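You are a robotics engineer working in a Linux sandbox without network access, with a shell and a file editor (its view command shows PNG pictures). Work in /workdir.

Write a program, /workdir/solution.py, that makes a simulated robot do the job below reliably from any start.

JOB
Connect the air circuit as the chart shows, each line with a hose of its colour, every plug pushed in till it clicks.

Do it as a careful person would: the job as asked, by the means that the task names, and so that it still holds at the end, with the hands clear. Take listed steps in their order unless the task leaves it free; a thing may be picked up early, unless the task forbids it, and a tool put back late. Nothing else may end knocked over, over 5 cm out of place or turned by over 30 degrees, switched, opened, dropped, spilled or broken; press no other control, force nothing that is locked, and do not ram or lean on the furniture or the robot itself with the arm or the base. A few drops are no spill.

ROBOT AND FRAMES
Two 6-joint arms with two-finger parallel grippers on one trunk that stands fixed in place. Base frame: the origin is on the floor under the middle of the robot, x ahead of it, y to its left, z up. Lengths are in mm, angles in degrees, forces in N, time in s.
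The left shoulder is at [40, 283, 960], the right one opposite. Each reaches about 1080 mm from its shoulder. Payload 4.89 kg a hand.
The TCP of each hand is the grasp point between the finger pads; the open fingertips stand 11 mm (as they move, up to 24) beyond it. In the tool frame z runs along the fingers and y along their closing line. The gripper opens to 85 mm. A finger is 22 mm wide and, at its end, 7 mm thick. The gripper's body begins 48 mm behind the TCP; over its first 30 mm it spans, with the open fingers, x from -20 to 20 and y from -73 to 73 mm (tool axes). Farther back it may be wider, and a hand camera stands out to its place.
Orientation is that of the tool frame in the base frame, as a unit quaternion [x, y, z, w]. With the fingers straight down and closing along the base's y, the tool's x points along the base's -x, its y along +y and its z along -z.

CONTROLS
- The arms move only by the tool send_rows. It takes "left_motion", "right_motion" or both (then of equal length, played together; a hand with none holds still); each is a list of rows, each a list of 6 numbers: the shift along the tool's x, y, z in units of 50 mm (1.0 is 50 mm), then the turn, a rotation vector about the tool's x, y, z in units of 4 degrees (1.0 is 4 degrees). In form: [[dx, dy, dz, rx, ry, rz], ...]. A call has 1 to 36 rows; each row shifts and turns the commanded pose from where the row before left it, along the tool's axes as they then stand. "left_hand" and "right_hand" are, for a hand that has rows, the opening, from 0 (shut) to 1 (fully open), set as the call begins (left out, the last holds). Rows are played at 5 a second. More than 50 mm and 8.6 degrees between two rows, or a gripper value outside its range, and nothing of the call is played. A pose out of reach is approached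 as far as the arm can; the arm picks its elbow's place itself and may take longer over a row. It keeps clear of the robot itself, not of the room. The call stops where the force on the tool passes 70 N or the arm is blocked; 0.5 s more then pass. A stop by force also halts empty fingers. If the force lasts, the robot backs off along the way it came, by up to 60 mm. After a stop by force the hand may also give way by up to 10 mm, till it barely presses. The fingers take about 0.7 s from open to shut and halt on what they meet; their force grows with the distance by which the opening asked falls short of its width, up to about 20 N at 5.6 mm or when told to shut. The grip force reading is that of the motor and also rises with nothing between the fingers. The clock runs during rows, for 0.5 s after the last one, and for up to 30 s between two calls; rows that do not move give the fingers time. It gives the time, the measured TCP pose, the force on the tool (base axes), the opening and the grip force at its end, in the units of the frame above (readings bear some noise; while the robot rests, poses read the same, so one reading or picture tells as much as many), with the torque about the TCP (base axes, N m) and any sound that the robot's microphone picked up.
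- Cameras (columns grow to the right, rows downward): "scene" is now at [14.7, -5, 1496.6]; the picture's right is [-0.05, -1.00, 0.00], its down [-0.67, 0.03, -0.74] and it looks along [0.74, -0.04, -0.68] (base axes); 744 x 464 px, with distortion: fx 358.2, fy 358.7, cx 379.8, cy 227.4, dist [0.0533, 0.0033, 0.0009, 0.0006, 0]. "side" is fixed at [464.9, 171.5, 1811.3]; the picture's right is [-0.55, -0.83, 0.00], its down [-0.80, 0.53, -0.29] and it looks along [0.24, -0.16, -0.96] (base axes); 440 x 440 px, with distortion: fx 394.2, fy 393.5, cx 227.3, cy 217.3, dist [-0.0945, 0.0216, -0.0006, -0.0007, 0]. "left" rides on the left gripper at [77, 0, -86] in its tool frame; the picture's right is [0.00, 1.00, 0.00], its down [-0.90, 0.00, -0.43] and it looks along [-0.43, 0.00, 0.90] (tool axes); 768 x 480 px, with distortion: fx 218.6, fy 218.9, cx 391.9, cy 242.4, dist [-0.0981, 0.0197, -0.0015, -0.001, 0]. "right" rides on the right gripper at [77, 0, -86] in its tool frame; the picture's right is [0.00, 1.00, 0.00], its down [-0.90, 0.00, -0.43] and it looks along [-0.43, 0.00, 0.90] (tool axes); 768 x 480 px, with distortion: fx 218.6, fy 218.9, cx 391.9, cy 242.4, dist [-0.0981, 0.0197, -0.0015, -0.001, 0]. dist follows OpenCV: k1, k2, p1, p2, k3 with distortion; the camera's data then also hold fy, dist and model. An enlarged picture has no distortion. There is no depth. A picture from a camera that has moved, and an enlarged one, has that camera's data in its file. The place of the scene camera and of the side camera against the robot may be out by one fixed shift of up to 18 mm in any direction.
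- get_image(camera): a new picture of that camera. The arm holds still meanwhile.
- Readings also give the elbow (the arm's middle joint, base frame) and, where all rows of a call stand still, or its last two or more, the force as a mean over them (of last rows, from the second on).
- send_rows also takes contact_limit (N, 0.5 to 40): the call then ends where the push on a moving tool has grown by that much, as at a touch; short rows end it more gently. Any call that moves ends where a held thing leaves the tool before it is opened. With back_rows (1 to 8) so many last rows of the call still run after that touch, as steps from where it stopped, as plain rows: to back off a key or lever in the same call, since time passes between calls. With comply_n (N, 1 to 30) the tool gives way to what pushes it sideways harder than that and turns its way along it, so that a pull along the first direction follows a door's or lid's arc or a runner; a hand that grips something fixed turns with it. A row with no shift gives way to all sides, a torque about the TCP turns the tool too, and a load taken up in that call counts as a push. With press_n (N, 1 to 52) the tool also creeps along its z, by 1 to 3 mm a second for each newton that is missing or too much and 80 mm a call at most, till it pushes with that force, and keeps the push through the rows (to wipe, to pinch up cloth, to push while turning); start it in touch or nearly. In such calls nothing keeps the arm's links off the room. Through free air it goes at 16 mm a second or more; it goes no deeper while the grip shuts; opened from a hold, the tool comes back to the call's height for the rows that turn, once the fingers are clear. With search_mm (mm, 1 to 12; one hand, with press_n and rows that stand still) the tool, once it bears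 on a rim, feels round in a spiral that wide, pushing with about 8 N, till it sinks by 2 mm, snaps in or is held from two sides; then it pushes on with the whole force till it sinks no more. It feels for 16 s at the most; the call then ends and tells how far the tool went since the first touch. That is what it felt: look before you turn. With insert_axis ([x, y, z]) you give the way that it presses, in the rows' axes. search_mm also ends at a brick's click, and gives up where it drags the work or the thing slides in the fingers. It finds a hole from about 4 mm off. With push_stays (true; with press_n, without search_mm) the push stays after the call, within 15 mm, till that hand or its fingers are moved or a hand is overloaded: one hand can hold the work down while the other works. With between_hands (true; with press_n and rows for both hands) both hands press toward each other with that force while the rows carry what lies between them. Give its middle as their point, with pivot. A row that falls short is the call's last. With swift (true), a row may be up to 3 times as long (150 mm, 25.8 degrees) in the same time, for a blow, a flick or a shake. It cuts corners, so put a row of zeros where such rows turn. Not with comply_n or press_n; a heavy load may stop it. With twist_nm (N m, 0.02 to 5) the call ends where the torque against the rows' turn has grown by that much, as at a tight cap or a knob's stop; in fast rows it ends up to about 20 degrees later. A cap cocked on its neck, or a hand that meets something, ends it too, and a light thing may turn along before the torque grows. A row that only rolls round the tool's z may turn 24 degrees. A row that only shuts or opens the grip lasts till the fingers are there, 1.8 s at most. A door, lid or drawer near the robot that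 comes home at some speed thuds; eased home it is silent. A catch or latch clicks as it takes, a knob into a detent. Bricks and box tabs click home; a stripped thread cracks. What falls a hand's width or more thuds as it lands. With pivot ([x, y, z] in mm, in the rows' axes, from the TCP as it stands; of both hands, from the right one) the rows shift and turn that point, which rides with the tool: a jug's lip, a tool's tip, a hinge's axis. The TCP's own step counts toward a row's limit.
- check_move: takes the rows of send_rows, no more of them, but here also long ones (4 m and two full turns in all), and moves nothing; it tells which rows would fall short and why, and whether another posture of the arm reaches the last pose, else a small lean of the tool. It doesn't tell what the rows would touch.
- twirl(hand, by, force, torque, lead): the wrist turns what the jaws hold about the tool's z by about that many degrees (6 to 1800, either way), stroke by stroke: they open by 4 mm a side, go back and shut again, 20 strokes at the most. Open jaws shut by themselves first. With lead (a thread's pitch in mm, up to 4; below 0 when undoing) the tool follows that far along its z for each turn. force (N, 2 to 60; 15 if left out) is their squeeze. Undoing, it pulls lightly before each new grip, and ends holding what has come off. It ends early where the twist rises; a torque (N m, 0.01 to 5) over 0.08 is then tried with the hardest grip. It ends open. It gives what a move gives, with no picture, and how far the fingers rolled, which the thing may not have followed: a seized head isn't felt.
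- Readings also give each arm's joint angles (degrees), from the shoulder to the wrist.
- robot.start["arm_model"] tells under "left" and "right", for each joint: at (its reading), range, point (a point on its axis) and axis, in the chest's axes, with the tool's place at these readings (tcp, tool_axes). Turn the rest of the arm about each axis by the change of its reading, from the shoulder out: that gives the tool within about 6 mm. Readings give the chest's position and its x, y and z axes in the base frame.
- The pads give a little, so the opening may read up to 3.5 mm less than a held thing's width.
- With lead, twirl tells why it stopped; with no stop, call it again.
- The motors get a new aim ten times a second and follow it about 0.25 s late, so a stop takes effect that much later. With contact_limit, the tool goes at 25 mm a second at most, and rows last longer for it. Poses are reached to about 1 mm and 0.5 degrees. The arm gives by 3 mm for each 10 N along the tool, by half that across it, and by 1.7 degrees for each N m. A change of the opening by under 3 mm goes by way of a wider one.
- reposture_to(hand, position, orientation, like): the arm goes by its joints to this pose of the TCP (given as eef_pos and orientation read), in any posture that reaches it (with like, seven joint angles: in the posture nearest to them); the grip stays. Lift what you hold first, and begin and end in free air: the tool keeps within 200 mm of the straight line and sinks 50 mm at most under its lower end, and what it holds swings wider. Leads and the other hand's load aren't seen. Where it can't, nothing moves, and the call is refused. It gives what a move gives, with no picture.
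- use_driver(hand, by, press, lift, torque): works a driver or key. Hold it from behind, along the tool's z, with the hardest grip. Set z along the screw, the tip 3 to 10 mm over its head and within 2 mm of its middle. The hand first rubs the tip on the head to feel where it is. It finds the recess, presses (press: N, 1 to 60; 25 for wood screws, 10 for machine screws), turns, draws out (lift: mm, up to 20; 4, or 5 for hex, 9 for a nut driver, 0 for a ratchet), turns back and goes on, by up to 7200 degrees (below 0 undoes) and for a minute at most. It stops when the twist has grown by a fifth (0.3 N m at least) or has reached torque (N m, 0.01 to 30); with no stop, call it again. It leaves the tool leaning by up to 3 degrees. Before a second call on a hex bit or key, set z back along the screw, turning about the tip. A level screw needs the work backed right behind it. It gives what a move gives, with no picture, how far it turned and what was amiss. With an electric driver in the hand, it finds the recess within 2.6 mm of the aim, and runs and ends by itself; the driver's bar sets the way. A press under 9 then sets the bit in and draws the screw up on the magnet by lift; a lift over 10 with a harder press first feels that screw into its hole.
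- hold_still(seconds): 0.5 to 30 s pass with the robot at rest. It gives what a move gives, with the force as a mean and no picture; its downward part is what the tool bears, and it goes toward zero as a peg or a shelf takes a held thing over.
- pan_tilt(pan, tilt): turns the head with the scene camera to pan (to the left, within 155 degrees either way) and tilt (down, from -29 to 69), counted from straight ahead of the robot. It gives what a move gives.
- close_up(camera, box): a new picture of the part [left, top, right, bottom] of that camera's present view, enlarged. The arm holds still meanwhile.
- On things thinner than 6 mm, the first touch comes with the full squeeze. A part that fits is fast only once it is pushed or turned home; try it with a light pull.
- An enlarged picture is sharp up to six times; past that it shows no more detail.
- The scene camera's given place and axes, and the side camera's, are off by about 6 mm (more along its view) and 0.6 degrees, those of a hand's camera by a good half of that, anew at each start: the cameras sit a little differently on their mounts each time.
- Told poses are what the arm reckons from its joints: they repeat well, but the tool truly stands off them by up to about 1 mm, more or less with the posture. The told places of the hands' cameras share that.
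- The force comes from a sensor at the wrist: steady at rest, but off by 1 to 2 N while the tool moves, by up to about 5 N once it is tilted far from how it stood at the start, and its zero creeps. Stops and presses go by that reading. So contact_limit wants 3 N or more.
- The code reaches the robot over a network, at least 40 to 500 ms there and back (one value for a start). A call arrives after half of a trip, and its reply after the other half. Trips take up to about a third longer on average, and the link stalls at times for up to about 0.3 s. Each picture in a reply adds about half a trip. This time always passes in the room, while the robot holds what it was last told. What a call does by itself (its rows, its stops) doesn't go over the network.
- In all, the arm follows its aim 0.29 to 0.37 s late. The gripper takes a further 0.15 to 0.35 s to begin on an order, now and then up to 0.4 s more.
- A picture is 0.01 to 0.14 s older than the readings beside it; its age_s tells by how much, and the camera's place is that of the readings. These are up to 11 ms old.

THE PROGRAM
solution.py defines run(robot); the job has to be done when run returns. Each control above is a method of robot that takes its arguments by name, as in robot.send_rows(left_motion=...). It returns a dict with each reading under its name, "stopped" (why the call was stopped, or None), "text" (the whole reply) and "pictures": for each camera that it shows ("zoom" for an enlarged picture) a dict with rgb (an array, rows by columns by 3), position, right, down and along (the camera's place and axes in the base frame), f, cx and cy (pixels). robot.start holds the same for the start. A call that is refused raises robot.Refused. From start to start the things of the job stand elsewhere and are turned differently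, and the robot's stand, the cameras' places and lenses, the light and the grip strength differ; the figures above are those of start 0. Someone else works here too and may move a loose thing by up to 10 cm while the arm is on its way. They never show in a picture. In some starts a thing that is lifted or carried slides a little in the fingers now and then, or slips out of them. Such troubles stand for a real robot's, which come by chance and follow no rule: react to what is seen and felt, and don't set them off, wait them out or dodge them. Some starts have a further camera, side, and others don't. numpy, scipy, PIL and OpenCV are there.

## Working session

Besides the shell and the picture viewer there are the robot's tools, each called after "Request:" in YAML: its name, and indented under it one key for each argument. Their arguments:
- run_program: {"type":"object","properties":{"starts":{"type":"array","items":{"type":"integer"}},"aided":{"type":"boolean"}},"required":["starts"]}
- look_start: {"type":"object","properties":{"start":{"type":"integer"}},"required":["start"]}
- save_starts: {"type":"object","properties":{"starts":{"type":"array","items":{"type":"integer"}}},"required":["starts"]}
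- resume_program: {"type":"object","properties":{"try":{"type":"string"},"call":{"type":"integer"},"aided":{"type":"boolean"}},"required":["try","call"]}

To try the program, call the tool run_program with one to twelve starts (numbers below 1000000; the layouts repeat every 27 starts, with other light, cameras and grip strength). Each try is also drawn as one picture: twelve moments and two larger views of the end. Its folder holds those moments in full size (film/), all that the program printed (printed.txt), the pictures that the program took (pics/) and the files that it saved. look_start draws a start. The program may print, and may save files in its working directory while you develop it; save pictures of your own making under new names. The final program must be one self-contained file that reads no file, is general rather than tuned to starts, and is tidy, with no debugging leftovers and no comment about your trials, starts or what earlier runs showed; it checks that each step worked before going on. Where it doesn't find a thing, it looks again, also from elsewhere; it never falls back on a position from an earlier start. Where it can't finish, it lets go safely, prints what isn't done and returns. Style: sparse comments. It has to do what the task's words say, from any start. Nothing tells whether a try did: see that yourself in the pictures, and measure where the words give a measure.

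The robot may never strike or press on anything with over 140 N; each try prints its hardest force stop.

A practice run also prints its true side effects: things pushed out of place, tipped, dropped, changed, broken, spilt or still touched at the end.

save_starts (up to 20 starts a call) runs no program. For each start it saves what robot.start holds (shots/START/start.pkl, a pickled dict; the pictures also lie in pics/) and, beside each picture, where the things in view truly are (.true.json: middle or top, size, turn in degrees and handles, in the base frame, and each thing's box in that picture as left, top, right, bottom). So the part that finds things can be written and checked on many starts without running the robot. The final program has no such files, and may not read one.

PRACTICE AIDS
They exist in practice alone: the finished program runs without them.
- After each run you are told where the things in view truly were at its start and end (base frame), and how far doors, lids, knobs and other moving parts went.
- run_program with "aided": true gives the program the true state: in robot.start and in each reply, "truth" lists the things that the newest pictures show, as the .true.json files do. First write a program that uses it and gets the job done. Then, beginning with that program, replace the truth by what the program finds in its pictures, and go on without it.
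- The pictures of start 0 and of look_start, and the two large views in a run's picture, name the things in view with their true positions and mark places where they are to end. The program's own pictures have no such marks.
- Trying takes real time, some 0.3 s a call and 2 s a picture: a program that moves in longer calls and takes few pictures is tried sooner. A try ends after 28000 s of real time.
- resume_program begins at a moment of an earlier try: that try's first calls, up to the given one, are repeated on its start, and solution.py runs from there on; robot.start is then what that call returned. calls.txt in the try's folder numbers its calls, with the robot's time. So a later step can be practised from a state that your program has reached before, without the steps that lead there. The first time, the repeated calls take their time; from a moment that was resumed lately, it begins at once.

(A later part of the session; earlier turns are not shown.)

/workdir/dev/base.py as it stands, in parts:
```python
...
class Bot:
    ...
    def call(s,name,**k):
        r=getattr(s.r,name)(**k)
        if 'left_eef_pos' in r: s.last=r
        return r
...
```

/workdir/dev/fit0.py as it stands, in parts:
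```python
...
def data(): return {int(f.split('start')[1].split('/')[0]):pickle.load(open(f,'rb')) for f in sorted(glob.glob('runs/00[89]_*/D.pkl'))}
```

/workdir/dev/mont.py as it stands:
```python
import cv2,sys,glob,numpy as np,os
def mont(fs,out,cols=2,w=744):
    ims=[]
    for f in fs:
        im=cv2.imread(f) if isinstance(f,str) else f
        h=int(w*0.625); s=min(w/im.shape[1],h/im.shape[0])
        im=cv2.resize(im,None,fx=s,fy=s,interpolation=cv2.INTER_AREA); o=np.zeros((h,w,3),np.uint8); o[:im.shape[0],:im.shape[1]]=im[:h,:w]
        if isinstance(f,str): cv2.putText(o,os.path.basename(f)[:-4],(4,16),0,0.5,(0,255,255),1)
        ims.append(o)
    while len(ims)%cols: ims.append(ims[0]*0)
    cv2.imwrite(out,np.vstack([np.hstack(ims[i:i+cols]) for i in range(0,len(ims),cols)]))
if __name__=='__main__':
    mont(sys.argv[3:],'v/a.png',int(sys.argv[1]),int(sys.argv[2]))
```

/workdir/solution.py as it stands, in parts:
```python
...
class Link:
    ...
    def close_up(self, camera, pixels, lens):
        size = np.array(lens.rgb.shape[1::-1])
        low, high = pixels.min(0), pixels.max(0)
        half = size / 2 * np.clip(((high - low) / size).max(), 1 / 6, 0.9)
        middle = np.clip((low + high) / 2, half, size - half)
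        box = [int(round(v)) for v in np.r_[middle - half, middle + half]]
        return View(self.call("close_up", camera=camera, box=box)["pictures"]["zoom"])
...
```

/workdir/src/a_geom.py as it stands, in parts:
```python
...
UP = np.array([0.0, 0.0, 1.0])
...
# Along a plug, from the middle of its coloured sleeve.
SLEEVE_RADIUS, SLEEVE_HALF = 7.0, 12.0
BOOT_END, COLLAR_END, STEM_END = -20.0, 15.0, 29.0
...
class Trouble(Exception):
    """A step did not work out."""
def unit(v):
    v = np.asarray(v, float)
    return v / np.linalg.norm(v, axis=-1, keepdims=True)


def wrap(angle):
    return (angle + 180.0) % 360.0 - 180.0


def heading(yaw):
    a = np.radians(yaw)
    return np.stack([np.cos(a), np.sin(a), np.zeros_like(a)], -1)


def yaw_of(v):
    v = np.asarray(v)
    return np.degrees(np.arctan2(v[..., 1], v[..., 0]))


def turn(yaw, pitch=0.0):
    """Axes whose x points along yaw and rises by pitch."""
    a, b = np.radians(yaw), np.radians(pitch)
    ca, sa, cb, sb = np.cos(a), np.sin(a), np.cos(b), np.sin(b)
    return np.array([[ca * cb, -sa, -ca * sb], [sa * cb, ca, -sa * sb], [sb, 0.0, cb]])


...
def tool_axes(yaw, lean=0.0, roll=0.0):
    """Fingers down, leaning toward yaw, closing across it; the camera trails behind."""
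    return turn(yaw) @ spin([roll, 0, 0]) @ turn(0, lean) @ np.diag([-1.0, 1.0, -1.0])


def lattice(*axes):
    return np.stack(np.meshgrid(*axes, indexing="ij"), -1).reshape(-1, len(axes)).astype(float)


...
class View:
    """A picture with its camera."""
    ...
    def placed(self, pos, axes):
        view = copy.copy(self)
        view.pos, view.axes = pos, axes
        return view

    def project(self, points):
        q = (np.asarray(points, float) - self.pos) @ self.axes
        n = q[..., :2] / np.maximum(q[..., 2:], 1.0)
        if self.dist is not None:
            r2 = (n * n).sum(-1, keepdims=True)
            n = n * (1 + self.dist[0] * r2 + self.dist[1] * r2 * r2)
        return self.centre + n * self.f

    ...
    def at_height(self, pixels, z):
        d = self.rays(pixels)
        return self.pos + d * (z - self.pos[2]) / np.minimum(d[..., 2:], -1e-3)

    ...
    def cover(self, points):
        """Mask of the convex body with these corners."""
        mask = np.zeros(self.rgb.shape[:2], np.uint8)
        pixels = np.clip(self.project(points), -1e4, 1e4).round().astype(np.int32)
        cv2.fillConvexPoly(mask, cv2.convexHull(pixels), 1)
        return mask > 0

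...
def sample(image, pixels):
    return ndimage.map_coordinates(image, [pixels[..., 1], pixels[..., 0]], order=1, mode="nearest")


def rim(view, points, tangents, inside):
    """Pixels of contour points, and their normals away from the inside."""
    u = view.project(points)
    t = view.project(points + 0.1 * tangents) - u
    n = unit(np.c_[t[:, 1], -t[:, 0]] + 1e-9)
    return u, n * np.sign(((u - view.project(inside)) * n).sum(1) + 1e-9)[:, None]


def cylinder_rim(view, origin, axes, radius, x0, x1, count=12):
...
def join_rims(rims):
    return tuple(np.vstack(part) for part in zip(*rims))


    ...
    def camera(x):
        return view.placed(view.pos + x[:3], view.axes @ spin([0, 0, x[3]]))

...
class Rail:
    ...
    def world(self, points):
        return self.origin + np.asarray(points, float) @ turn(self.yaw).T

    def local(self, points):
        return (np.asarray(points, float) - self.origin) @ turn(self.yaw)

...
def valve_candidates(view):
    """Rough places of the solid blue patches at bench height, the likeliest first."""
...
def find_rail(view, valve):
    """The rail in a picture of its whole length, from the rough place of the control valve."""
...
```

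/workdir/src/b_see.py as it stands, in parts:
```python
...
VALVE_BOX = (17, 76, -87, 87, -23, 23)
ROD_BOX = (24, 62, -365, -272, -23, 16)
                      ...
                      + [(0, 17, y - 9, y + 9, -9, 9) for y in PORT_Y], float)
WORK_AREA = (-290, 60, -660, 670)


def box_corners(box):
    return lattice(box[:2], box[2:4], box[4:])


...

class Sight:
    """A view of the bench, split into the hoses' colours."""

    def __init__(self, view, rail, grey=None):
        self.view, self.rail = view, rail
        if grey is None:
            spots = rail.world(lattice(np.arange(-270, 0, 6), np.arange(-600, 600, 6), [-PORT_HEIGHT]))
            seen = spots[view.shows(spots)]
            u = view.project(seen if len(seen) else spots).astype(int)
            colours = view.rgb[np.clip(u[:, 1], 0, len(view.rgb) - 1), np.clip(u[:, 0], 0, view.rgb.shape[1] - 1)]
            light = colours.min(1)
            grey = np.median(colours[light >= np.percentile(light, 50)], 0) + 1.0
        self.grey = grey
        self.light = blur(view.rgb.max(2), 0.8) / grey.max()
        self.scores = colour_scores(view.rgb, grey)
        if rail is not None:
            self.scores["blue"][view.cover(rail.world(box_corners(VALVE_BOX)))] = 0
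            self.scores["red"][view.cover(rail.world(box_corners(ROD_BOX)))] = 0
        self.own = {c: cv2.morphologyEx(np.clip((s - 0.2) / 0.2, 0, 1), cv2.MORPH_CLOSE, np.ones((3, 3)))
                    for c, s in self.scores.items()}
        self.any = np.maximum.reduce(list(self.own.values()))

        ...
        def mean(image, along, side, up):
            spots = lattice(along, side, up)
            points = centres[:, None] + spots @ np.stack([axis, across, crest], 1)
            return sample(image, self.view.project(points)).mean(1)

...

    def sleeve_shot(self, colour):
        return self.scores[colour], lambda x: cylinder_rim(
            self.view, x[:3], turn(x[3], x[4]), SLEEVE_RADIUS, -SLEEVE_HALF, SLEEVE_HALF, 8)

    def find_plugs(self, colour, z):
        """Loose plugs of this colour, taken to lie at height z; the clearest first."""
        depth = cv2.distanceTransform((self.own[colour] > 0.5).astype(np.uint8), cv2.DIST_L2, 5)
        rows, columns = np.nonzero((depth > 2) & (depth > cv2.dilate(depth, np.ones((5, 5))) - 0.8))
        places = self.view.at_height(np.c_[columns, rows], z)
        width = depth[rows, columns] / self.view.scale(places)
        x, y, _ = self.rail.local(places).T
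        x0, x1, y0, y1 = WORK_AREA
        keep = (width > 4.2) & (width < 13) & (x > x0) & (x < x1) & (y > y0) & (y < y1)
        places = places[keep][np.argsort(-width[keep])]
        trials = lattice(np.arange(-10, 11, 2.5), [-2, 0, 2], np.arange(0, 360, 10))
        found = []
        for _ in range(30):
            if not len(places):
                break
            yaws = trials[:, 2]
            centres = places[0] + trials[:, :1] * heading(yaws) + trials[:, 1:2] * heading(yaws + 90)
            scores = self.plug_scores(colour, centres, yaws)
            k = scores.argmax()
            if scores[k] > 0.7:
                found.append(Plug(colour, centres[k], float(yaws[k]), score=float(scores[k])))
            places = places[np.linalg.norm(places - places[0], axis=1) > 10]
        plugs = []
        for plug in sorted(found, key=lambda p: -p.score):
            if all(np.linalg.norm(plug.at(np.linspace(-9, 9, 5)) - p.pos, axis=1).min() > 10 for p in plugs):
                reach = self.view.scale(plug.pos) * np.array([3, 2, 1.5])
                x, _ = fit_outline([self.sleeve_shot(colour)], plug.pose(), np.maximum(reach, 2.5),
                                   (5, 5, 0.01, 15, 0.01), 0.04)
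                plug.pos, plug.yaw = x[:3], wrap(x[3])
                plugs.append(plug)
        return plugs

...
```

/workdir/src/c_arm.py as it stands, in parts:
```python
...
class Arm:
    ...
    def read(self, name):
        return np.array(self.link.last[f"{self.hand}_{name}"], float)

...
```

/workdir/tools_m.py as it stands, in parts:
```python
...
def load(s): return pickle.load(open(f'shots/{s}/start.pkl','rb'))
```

View /workdir/v/a.png

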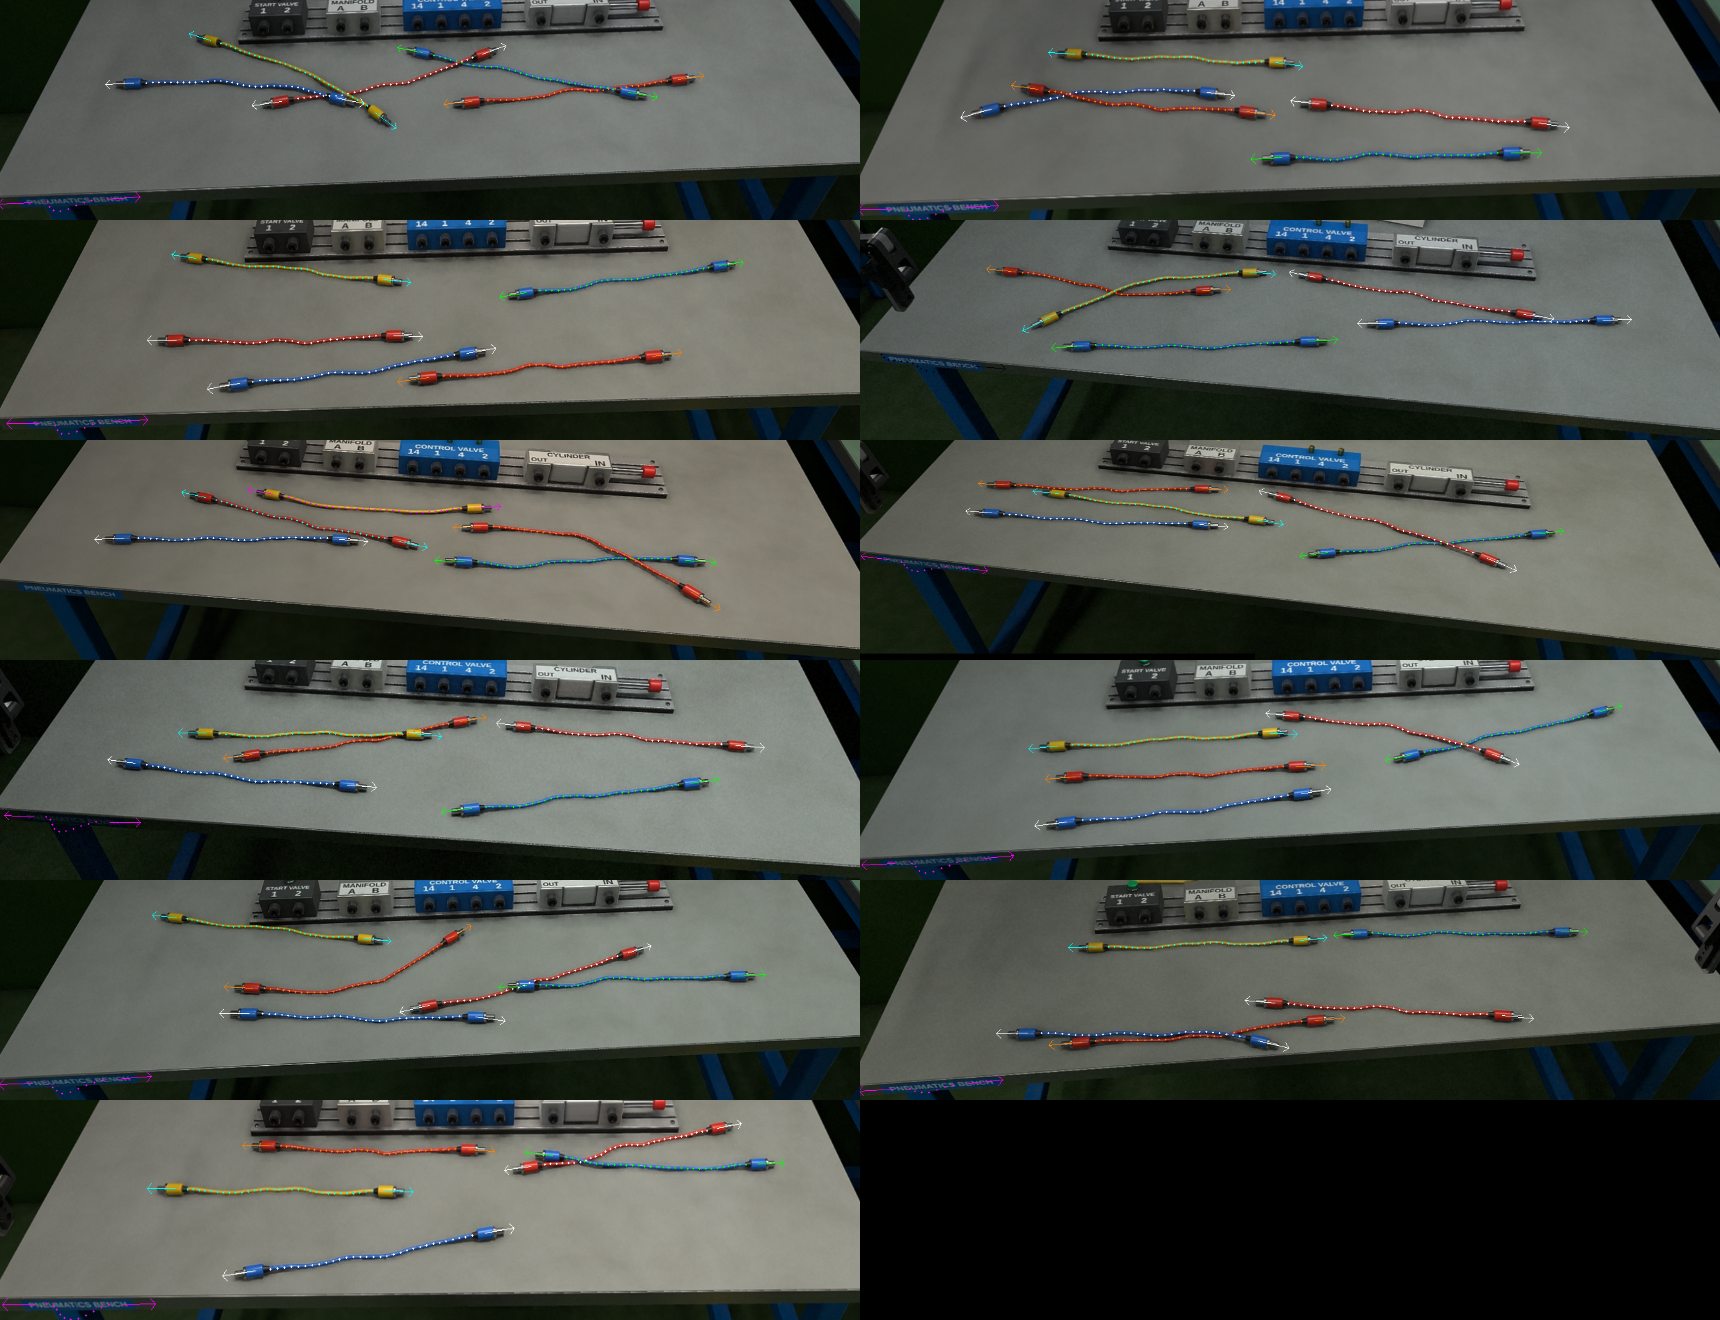

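```bash
cd /workdir; cat > t2.py <<'E'
exec(open('src/a_geom.py').read()+open('src/b_see.py').read())
from dev.fit0 import data
import json
out=[]
for s,D in data().items():
    v=View(D['scene']); rail,m=find_rail(View(D['rail']),valve_candidates(v)[0])
    y0=min((-120,-70,-20,30,80),key=lambda y:abs(y-rail.origin[1])); true=Rail(np.array([853.5,y0,778]),0)
    w=v; Rm=turn(true.yaw-rail.yaw)
    w=w.placed(true.origin+Rm@(w.pos-rail.origin),Rm@w.axes)
    X=np.arange(400,-400,-4.);Y=np.arange(900,-1000,-4.)
    P=true.world(lattice(X,Y,[-38])); u=w.project(P)
    im=np.stack([sample(w.rgb[...,c].astype(float),u) for c in (2,1,0)],-1).reshape(len(X),len(Y),3).astype(np.uint8).copy()
    g=im.min(2).astype(float)
    col=g[:,(Y<400)&(Y>-400)].mean(1); k=np.argmin(np.diff(col)[X[1:]<-200]); 
    row=g[(X<-50)&(X>-250)].mean(0); d=np.diff(row)
    print(s,y0,'near',X[1:][X[1:]<-200][k],'left',Y[1:][Y[1:]>500][d[Y[1:]>500].argmax()],'right',Y[1:][Y[1:]<-500][d[Y[1:]<-500].argmin()])
    out.append(im)
out.append(out[0]*0)
cv2.imwrite('v/a.png',np.vstack([np.hstack(out[i:i+3]) for i in range(0,12,3)]))
for s in range(27):
    T=json.load(open(f'shots/{s}/pics/000_scene.true.json'))['things']
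    print(s,[(t['name'],t.get('centre',t.get('top')),t.get('size')) for t in T if t['name']!='hose plug'][:3]) if s<3 else None
E
python3 t2.py
```

```text
0 -70 near -276.0 left 672.0 right -632.0
1 -70 near -276.0 left 672.0 right -628.0
2 -20 near -276.0 left 660.0 right -632.0
11 80 near -276.0 left 668.0 right -632.0
14 -20 near -276.0 left 672.0 right -628.0
21 30 near -276.0 left 676.0 right -628.0
23 30 near -272.0 left 672.0 right -632.0
26 -20 near -276.0 left 672.0 right -628.0
3 -20 near -276.0 left 676.0 right -628.0
5 -120 near -280.0 left 664.0 right -632.0
9 30 near -276.0 left 668.0 right -632.0
0 [('air hose', [772.0, -179.0, 744.0], None), ('air hose', [768.0, 283.0, 745.0], None), ('air hose', [794.0, 195.0, 745.0], None)]
1 [('air hose', [624.0, -177.0, 744.0], None), ('air hose', [752.0, 273.0, 744.0], None), ('air hose', [820.0, 164.0, 744.0], None)]
2 [('air hose', [799.0, -297.0, 744.0], None), ('air hose', [638.0, 139.0, 744.0], None), ('air hose', [843.0, 268.0, 744.0], None)]
```

View /workdir/v/a.png

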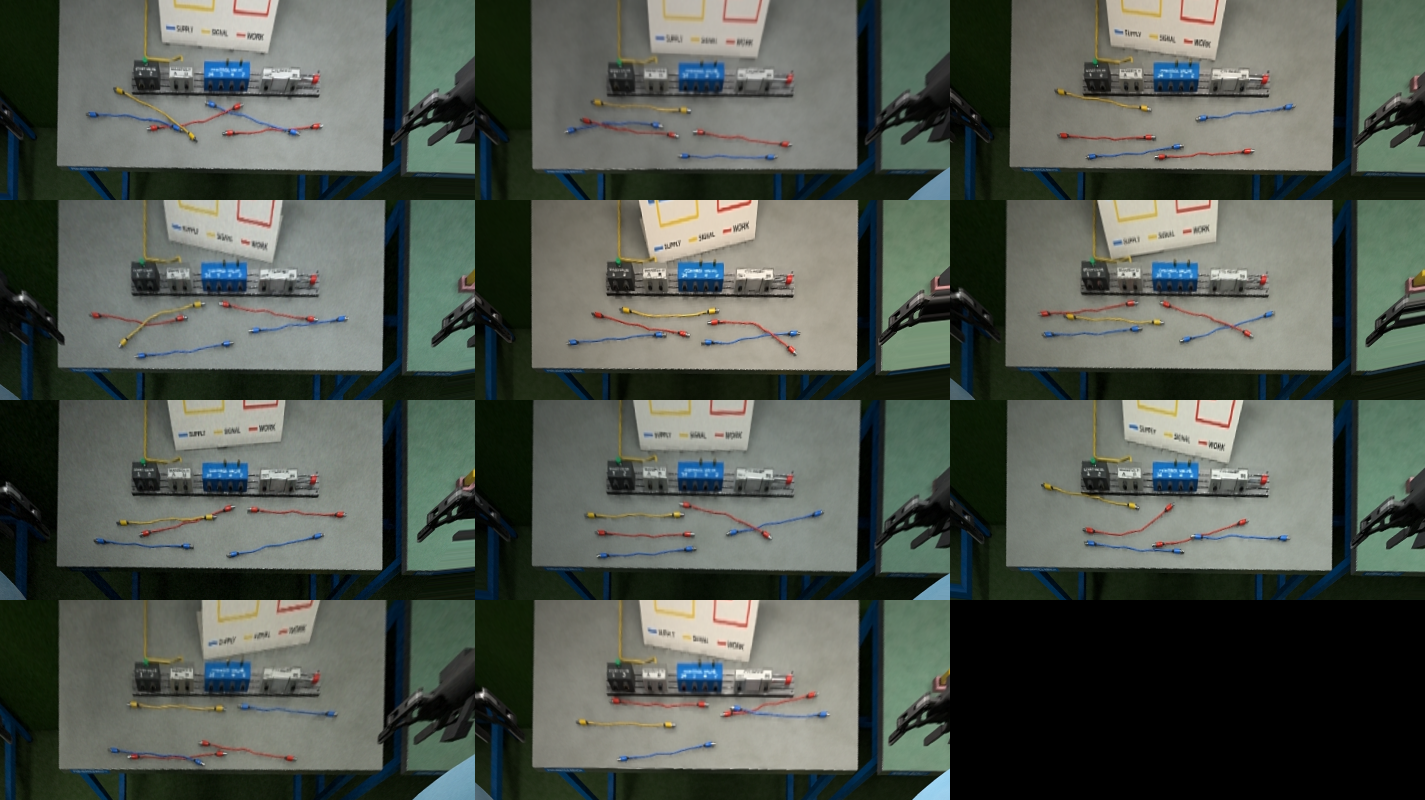

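```bash
cd /workdir; ls runs/007_start0/pics | head -60 | tr '\n' ' '; python3 dev/mont.py 3 600 runs/007_start0/pics/{006,009,013,019,039}_zoom.png
```

```text
000_left.json 000_left.png 000_right.json 000_right.png 000_scene.json 000_scene.png 000_side.json 000_side.png 002_scene.json 002_scene.png 006_zoom.json 006_zoom.png 009_zoom.json 009_zoom.png 011_scene.json 011_scene.png 013_zoom.json 013_zoom.png 014_scene.json 014_scene.png 019_zoom.json 019_zoom.png 031_scene.json 031_scene.png 039_zoom.json 039_zoom.png 041_scene.json 041_scene.png 052_scene.json 052_scene.png 055_scene.json 055_scene.png 058_zoom.json 058_zoom.png 062_zoom.json 062_zoom.png 063_scene.json 063_scene.png 065_zoom.json 065_zoom.png 066_scene.json 066_scene.png 069_zoom.json 069_zoom.png 070_scene.json 070_scene.png 075_scene.json 075_scene.png 076_zoom.json 076_zoom.png 
```

View /workdir/v/a.png

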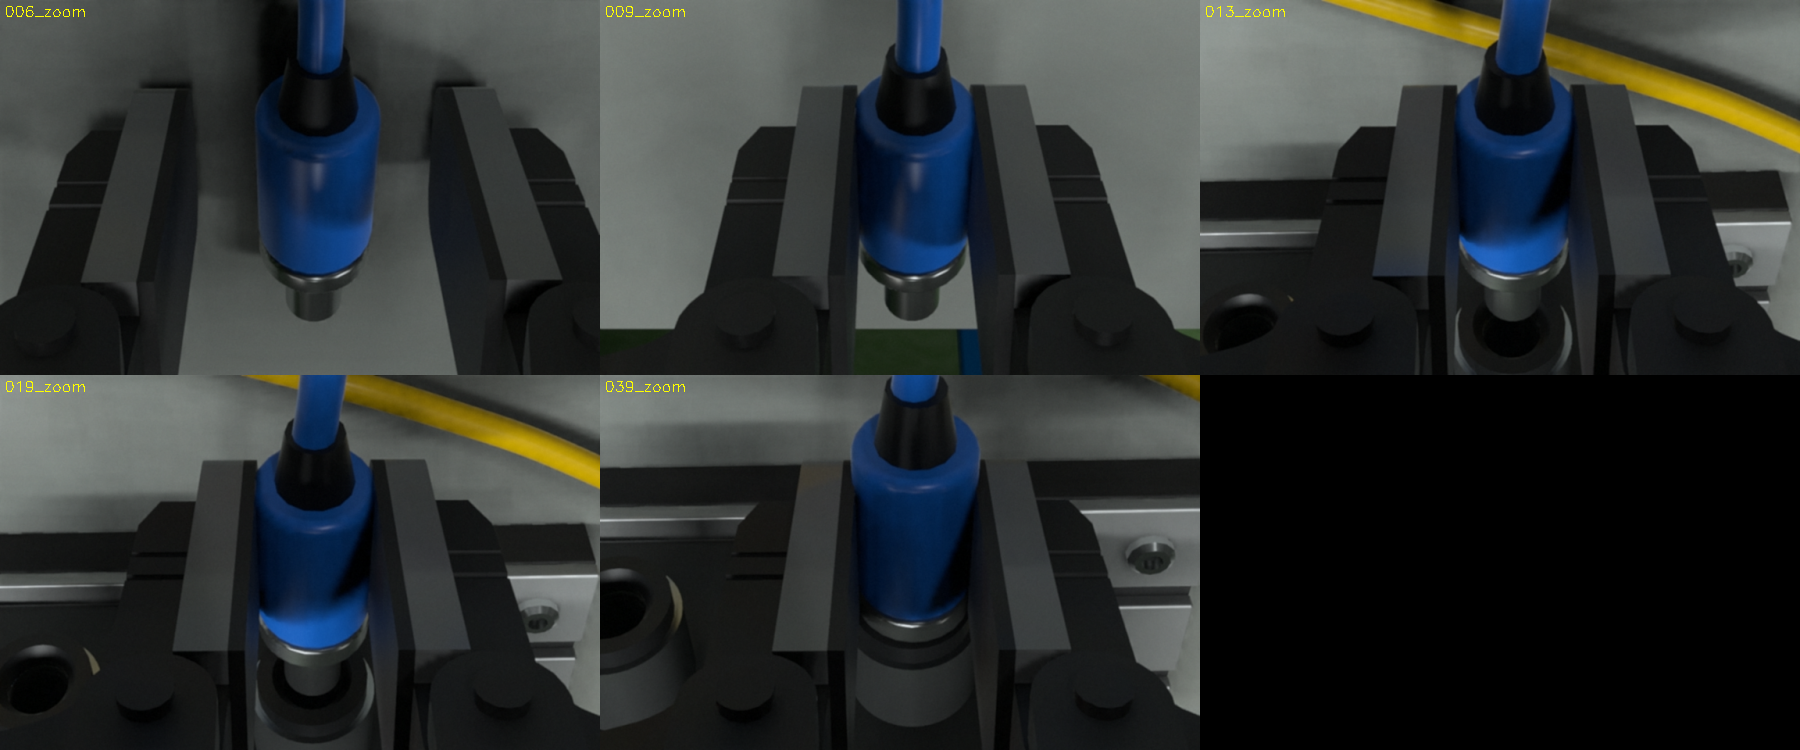

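```bash
cd /workdir; python3 - <<'E'
p='src/b_see.py'; s=open(p).read()
s=s.replace("WORK_AREA = (-290, 60, -660, 670)\n","BENCH_BOX = (-272, 75, -630, 670, -38, -20)\n")
s=s.replace('''        if rail is not None:
            self.scores["blue"][view.cover(rail.world(box_corners(VALVE_BOX)))] = 0
            self.scores["red"][view.cover(rail.world(box_corners(ROD_BOX)))] = 0
        self.own = {c: cv2.morphologyEx(np.clip((s - 0.2) / 0.2, 0, 1), cv2.MORPH_CLOSE, np.ones((3, 3)))
                    for c, s in self.scores.items()}
''','''        pixels = lattice(*(np.arange(0, n, 4) for n in view.rgb.shape[:2]))[:, ::-1]
        x, y, _ = rail.local(view.at_height(pixels, rail.table + 3)).T
        bench = ((x > BENCH[0]) & (x < BENCH[1]) & (y > BENCH[2]) & (y < BENCH[3])).astype(np.float32)
        bench = cv2.resize(bench.reshape((len(view.rgb) + 3) // 4, -1), view.rgb.shape[1::-1])
        gloss = np.ones((2 * int(view.f[0] / (view.pos[2] - rail.table) * 0.55) + 1,) * 2)
        self.own = {c: bench * cv2.morphologyEx(np.clip((s - 0.2) / 0.2, 0, 1), cv2.MORPH_CLOSE, gloss)
                    for c, s in self.scores.items()}
        self.own["blue"][view.cover(rail.world(box_corners(VALVE_BOX)))] = 0
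        self.own["red"][view.cover(rail.world(box_corners(ROD_BOX)))] = 0
''')
s=s.replace("BENCH_BOX = (-272, 75, -630, 670, -38, -20)\n","BENCH = (-272, 75, -630, 670)\n")
s=s.replace('''        x, y, _ = self.rail.local(places).T
        x0, x1, y0, y1 = WORK_AREA
        keep = (width > 4.2) & (width < 13) & (x > x0) & (x < x1) & (y > y0) & (y < y1)
''','''        keep = (width > 4.2) & (width < 13)
''')
s=s.replace('''    def sleeve_shot(self, colour):
        return self.scores[colour], lambda x: cylinder_rim(
            self.view, x[:3], turn(x[3], x[4]), SLEEVE_RADIUS, -SLEEVE_HALF, SLEEVE_HALF, 8)
''','''    def sleeve_shot(self, colour, plug):
        return self.scores[colour], sleeve_outline(self.view, plug.pose())
''')
s=s.replace("[self.sleeve_shot(colour)]","[self.sleeve_shot(colour, plug)]")
s=s.replace('''class Sight:
''','''def sleeve_outline(view, near):
    """The edges of a sleeve's colour, for poses close to the given one."""
    behind = (view.pos - near[:3]) @ turn(near[3], near[4])[:, 0] < -60

    def outline(x):
        axes = turn(x[3], x[4])
        rims = [cylinder_rim(view, x[:3], axes, SLEEVE_RADIUS, -SLEEVE_HALF, SLEEVE_HALF)]
        if behind:
            eye = (view.pos - x[:3]) @ axes
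            a = np.arctan2(eye[2], eye[1]) + np.linspace(-1.2, 1.2, 12)
            spokes = np.c_[0 * a, np.cos(a), np.sin(a)] @ axes.T
            face = x[:3] - SLEEVE_HALF * axes[:, 0]
            rims.append(rim(view, face + BOOT_RADIUS * spokes, np.cross(spokes, axes[:, 0]), face + 7 * spokes))
        return join_rims(rims)
    return outline


class Sight:
''')
open(p,'w').write(s)
p='src/a_geom.py'; s=open(p).read()
s=s.replace("SLEEVE_RADIUS, SLEEVE_HALF = 7.0, 12.0","SLEEVE_RADIUS, SLEEVE_HALF, BOOT_RADIUS = 7.0, 12.0, 4.6")
open(p,'w').write(s)
E
cat > src/c_arm.py <<'E'


# ---------------------------------------------------------------- arms

STILL = [0.0] * 6
FULL_OPENING = 85.0
HOLD = np.array([0.0, 0.0, 20.0])  # where the fingers hold a sleeve, in the tool frame
LEAN = 15.0


def stance(point, yaw, lean=0.0):
    return np.r_[point, yaw, lean]


def finger_way(yaw, lean):
    a = np.radians(lean)
    return np.sin(a) * heading(yaw) - np.cos(a) * UP


class Arm:
    """One arm, with its camera and a model of its reach. It is steered by the point that it holds."""

    def __init__(self, link, hand):
        self.link, self.hand = link, hand
        self.side = 1 if hand == "left" else -1
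        self.hold = HOLD
        self.stance = np.zeros(5)
        self.sync()
        lens = View(link.last["pictures"][hand])
        self.told = self.lens = lens.placed((lens.pos - self.aim) @ self.aim_axes, self.aim_axes.T @ lens.axes)
        model = link.last["arm_model"][hand]
        p = np.array(model["point"]) + link.last["chest position"]
        normal = np.array(model["axis"][1])
        self.shoulder = np.r_[p[0, :2], p[1, 2]]
        self.offset = (p[5] - p[0]) @ normal
        self.length = sum(np.linalg.norm(np.cross(p[j] - p[i], normal)) for i, j in ((1, 3), (3, 4)))
        self.wrist_link = abs((p[6] - p[5]) @ model["axis"][5])
        self.tool_length = (np.array(model["tcp"]) - model["point"][5]) @ self.aim_axes[:, 2] + HOLD[2]
        self.opening = FULL_OPENING
        self.mouths = {}
        self.lookouts = []

    def read(self, name):
        return np.array(self.link.last[f"{self.hand}_{name}"], float)

    def pose(self):
        return self.read("eef_pos"), Rotation.from_quat(self.read("orientation")).as_matrix()

    def sync(self):
        self.aim, self.aim_axes = self.pose()
        yaw = self.stance[3] + wrap(yaw_of(self.aim_axes[:, 1]) - 90 - self.stance[3])
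        lean = np.degrees(np.arcsin(self.aim_axes[:, 2] @ heading(yaw)))
        self.stance = stance(self.aim + self.aim_axes @ self.hold, yaw, lean)

    def steer_by(self, point):
        self.hold = point
        self.stance[:3] = self.aim + self.aim_axes @ point

    def pan(self, wrist):
        d = wrist - self.shoulder
        return yaw_of(d) - np.degrees(np.arcsin(self.offset / np.maximum(np.hypot(d[..., 0], d[..., 1]), 200)))

    def slack(self, point, yaw, lean=0.0):
        """How far the arm is from being stretched out there."""
        way = finger_way(yaw, lean)
        wrist = point - self.tool_length * way
        normal = heading(self.pan(wrist) + 90)
        joint = wrist - self.offset * normal - self.wrist_link * unit(np.cross(way, normal))
        return self.length - np.linalg.norm(joint - self.shoulder, axis=-1)

    def unwind(self, point, yaw, lean=0.0):
        """The yaw as the wrist takes it there, and the degrees left to the wrist's stop."""
        pan = self.pan(point - self.tool_length * finger_way(yaw, lean))
        return pan + wrap(yaw - pan), 175 - np.abs(wrap(yaw - pan))

    def rows_to(self, goal, step):
        change = goal - self.stance
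        count = int(np.ceil(max(np.linalg.norm(change[:3]) / step, np.linalg.norm(change[3:]) / 7.5, 0.5)))
        rows = []
        for self.stance in np.linspace(self.stance, goal, count + 1)[1:]:
            axes = tool_axes(*self.stance[3:])
            pos = self.stance[:3] - axes @ self.hold
            twist = Rotation.from_matrix(self.aim_axes.T @ axes).as_rotvec(degrees=True)
            rows.append(np.r_[(pos - self.aim) @ self.aim_axes / 50, twist / 4].tolist())
            self.aim, self.aim_axes = pos, axes
        return rows

    def play(self, rows, opening=None, **options):
        """Sends rows; false where they were stopped."""
        if opening is not None and opening != self.opening:
            options[f"{self.hand}_hand"] = float(opening) / FULL_OPENING
            self.opening = opening
        try:
            for i in range(0, len(rows), 36):
                if self.link.call("send_rows", **{f"{self.hand}_motion": rows[i:i + 36]}, **options)["stopped"]:
                    self.sync()
                    return False
        except Trouble:
            self.sync()
            raise
        return True

    def try_move(self, *stances, step=40.0, rest=0, **options):
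        return self.play([row for goal in stances for row in self.rows_to(goal, step)] + [STILL] * rest, **options)

    def move(self, *stances, **options):
        if not self.try_move(*stances, **options):
            raise Trouble(f"the {self.hand} hand was stopped: {self.link.last['stopped']}")

    def settle(self, tolerance=0.35):
        """Takes out what the hand, at rest in free air, is off its aim."""
        goal = self.stance
        for _ in range(3):
            self.sync()
            if np.linalg.norm(goal[:3] - self.stance[:3]) < tolerance and np.abs(goal - self.stance)[3:].max() < 0.5:
                return
            self.move(goal, step=10, rest=3)
        self.sync()
        if np.linalg.norm(goal[:3] - self.stance[:3]) > 3:
            raise Trouble(f"the {self.hand} hand does not reach its place")

    def grip(self, opening):
        self.play([STILL] * 6, opening)
        return self.width()

    def width(self):
        return float(self.read("gripper_width"))

    def look(self, points, in_tool=False):
        """An enlarged picture of these points from the hand's corrected camera."""
        pos, axes = self.pose()
        pixels = self.lens.project(points if in_tool else (points - pos) @ axes)
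        view = self.link.close_up(self.hand, pixels, self.lens)
        if in_tool:
            return view.placed(self.told.pos, self.told.axes @ (axes @ self.told.axes).T @ view.axes)
        tool = axes
        return view.placed(pos + tool @ self.lens.pos, tool @ self.lens.axes @ (tool @ self.told.axes).T @ view.axes)
E
sed -n '/^class Link/,$p' <(git show 2>/dev/null; true) >/dev/null; python3 - <<'E'
import json
for f in ['006_zoom','013_zoom','002_scene','058_zoom']:
    print(f, json.load(open(f'/workdir/runs/007_start0/pics/{f}.json')))
E
```

```text
006_zoom {'position': [779.9, 348.5, 829.5], 'right': [-0.9998, -0.0181, -0.0044], 'down': [-0.0166, 0.7614, 0.6482], 'along': [-0.0085, 0.6482, -0.7615], 'f': 1278.8, 'cx': 382.9, 'cy': -15.2, 'age_s': 0.123}
013_zoom {'position': [716.9, 252.7, 860.6], 'right': [0.0203, 0.9998, 0.0007], 'down': [0.761, -0.0159, 0.6486], 'along': [0.6485, -0.0126, -0.7611], 'f': 1278.8, 'cx': 382.9, 'cy': -15.2, 'age_s': 0.133}
002_scene {'position': [14.7, -5.1, 1496.6], 'right': [-0.0496, -0.9988, 0.0], 'down': [-0.6745, 0.0336, -0.7375], 'along': [0.7366, -0.0366, -0.6754], 'f': 358.2, 'cx': 379.8, 'cy': 227.4, 'fy': 358.7, 'dist': [0.0533, 0.0033, 0.0009, 0.0006, 0], 'model': 'radial', 'age_s': 0.132}
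058_zoom {'position': [640.5, 6.7, 829.7], 'right': [-0.7425, 0.6699, 0.0064], 'down': [0.5131, 0.5626, 0.6482], 'along': [0.4307, 0.4845, -0.7614], 'f': 1278.8, 'cx': 382.9, 'cy': -15.2, 'age_s': 0.126}
```

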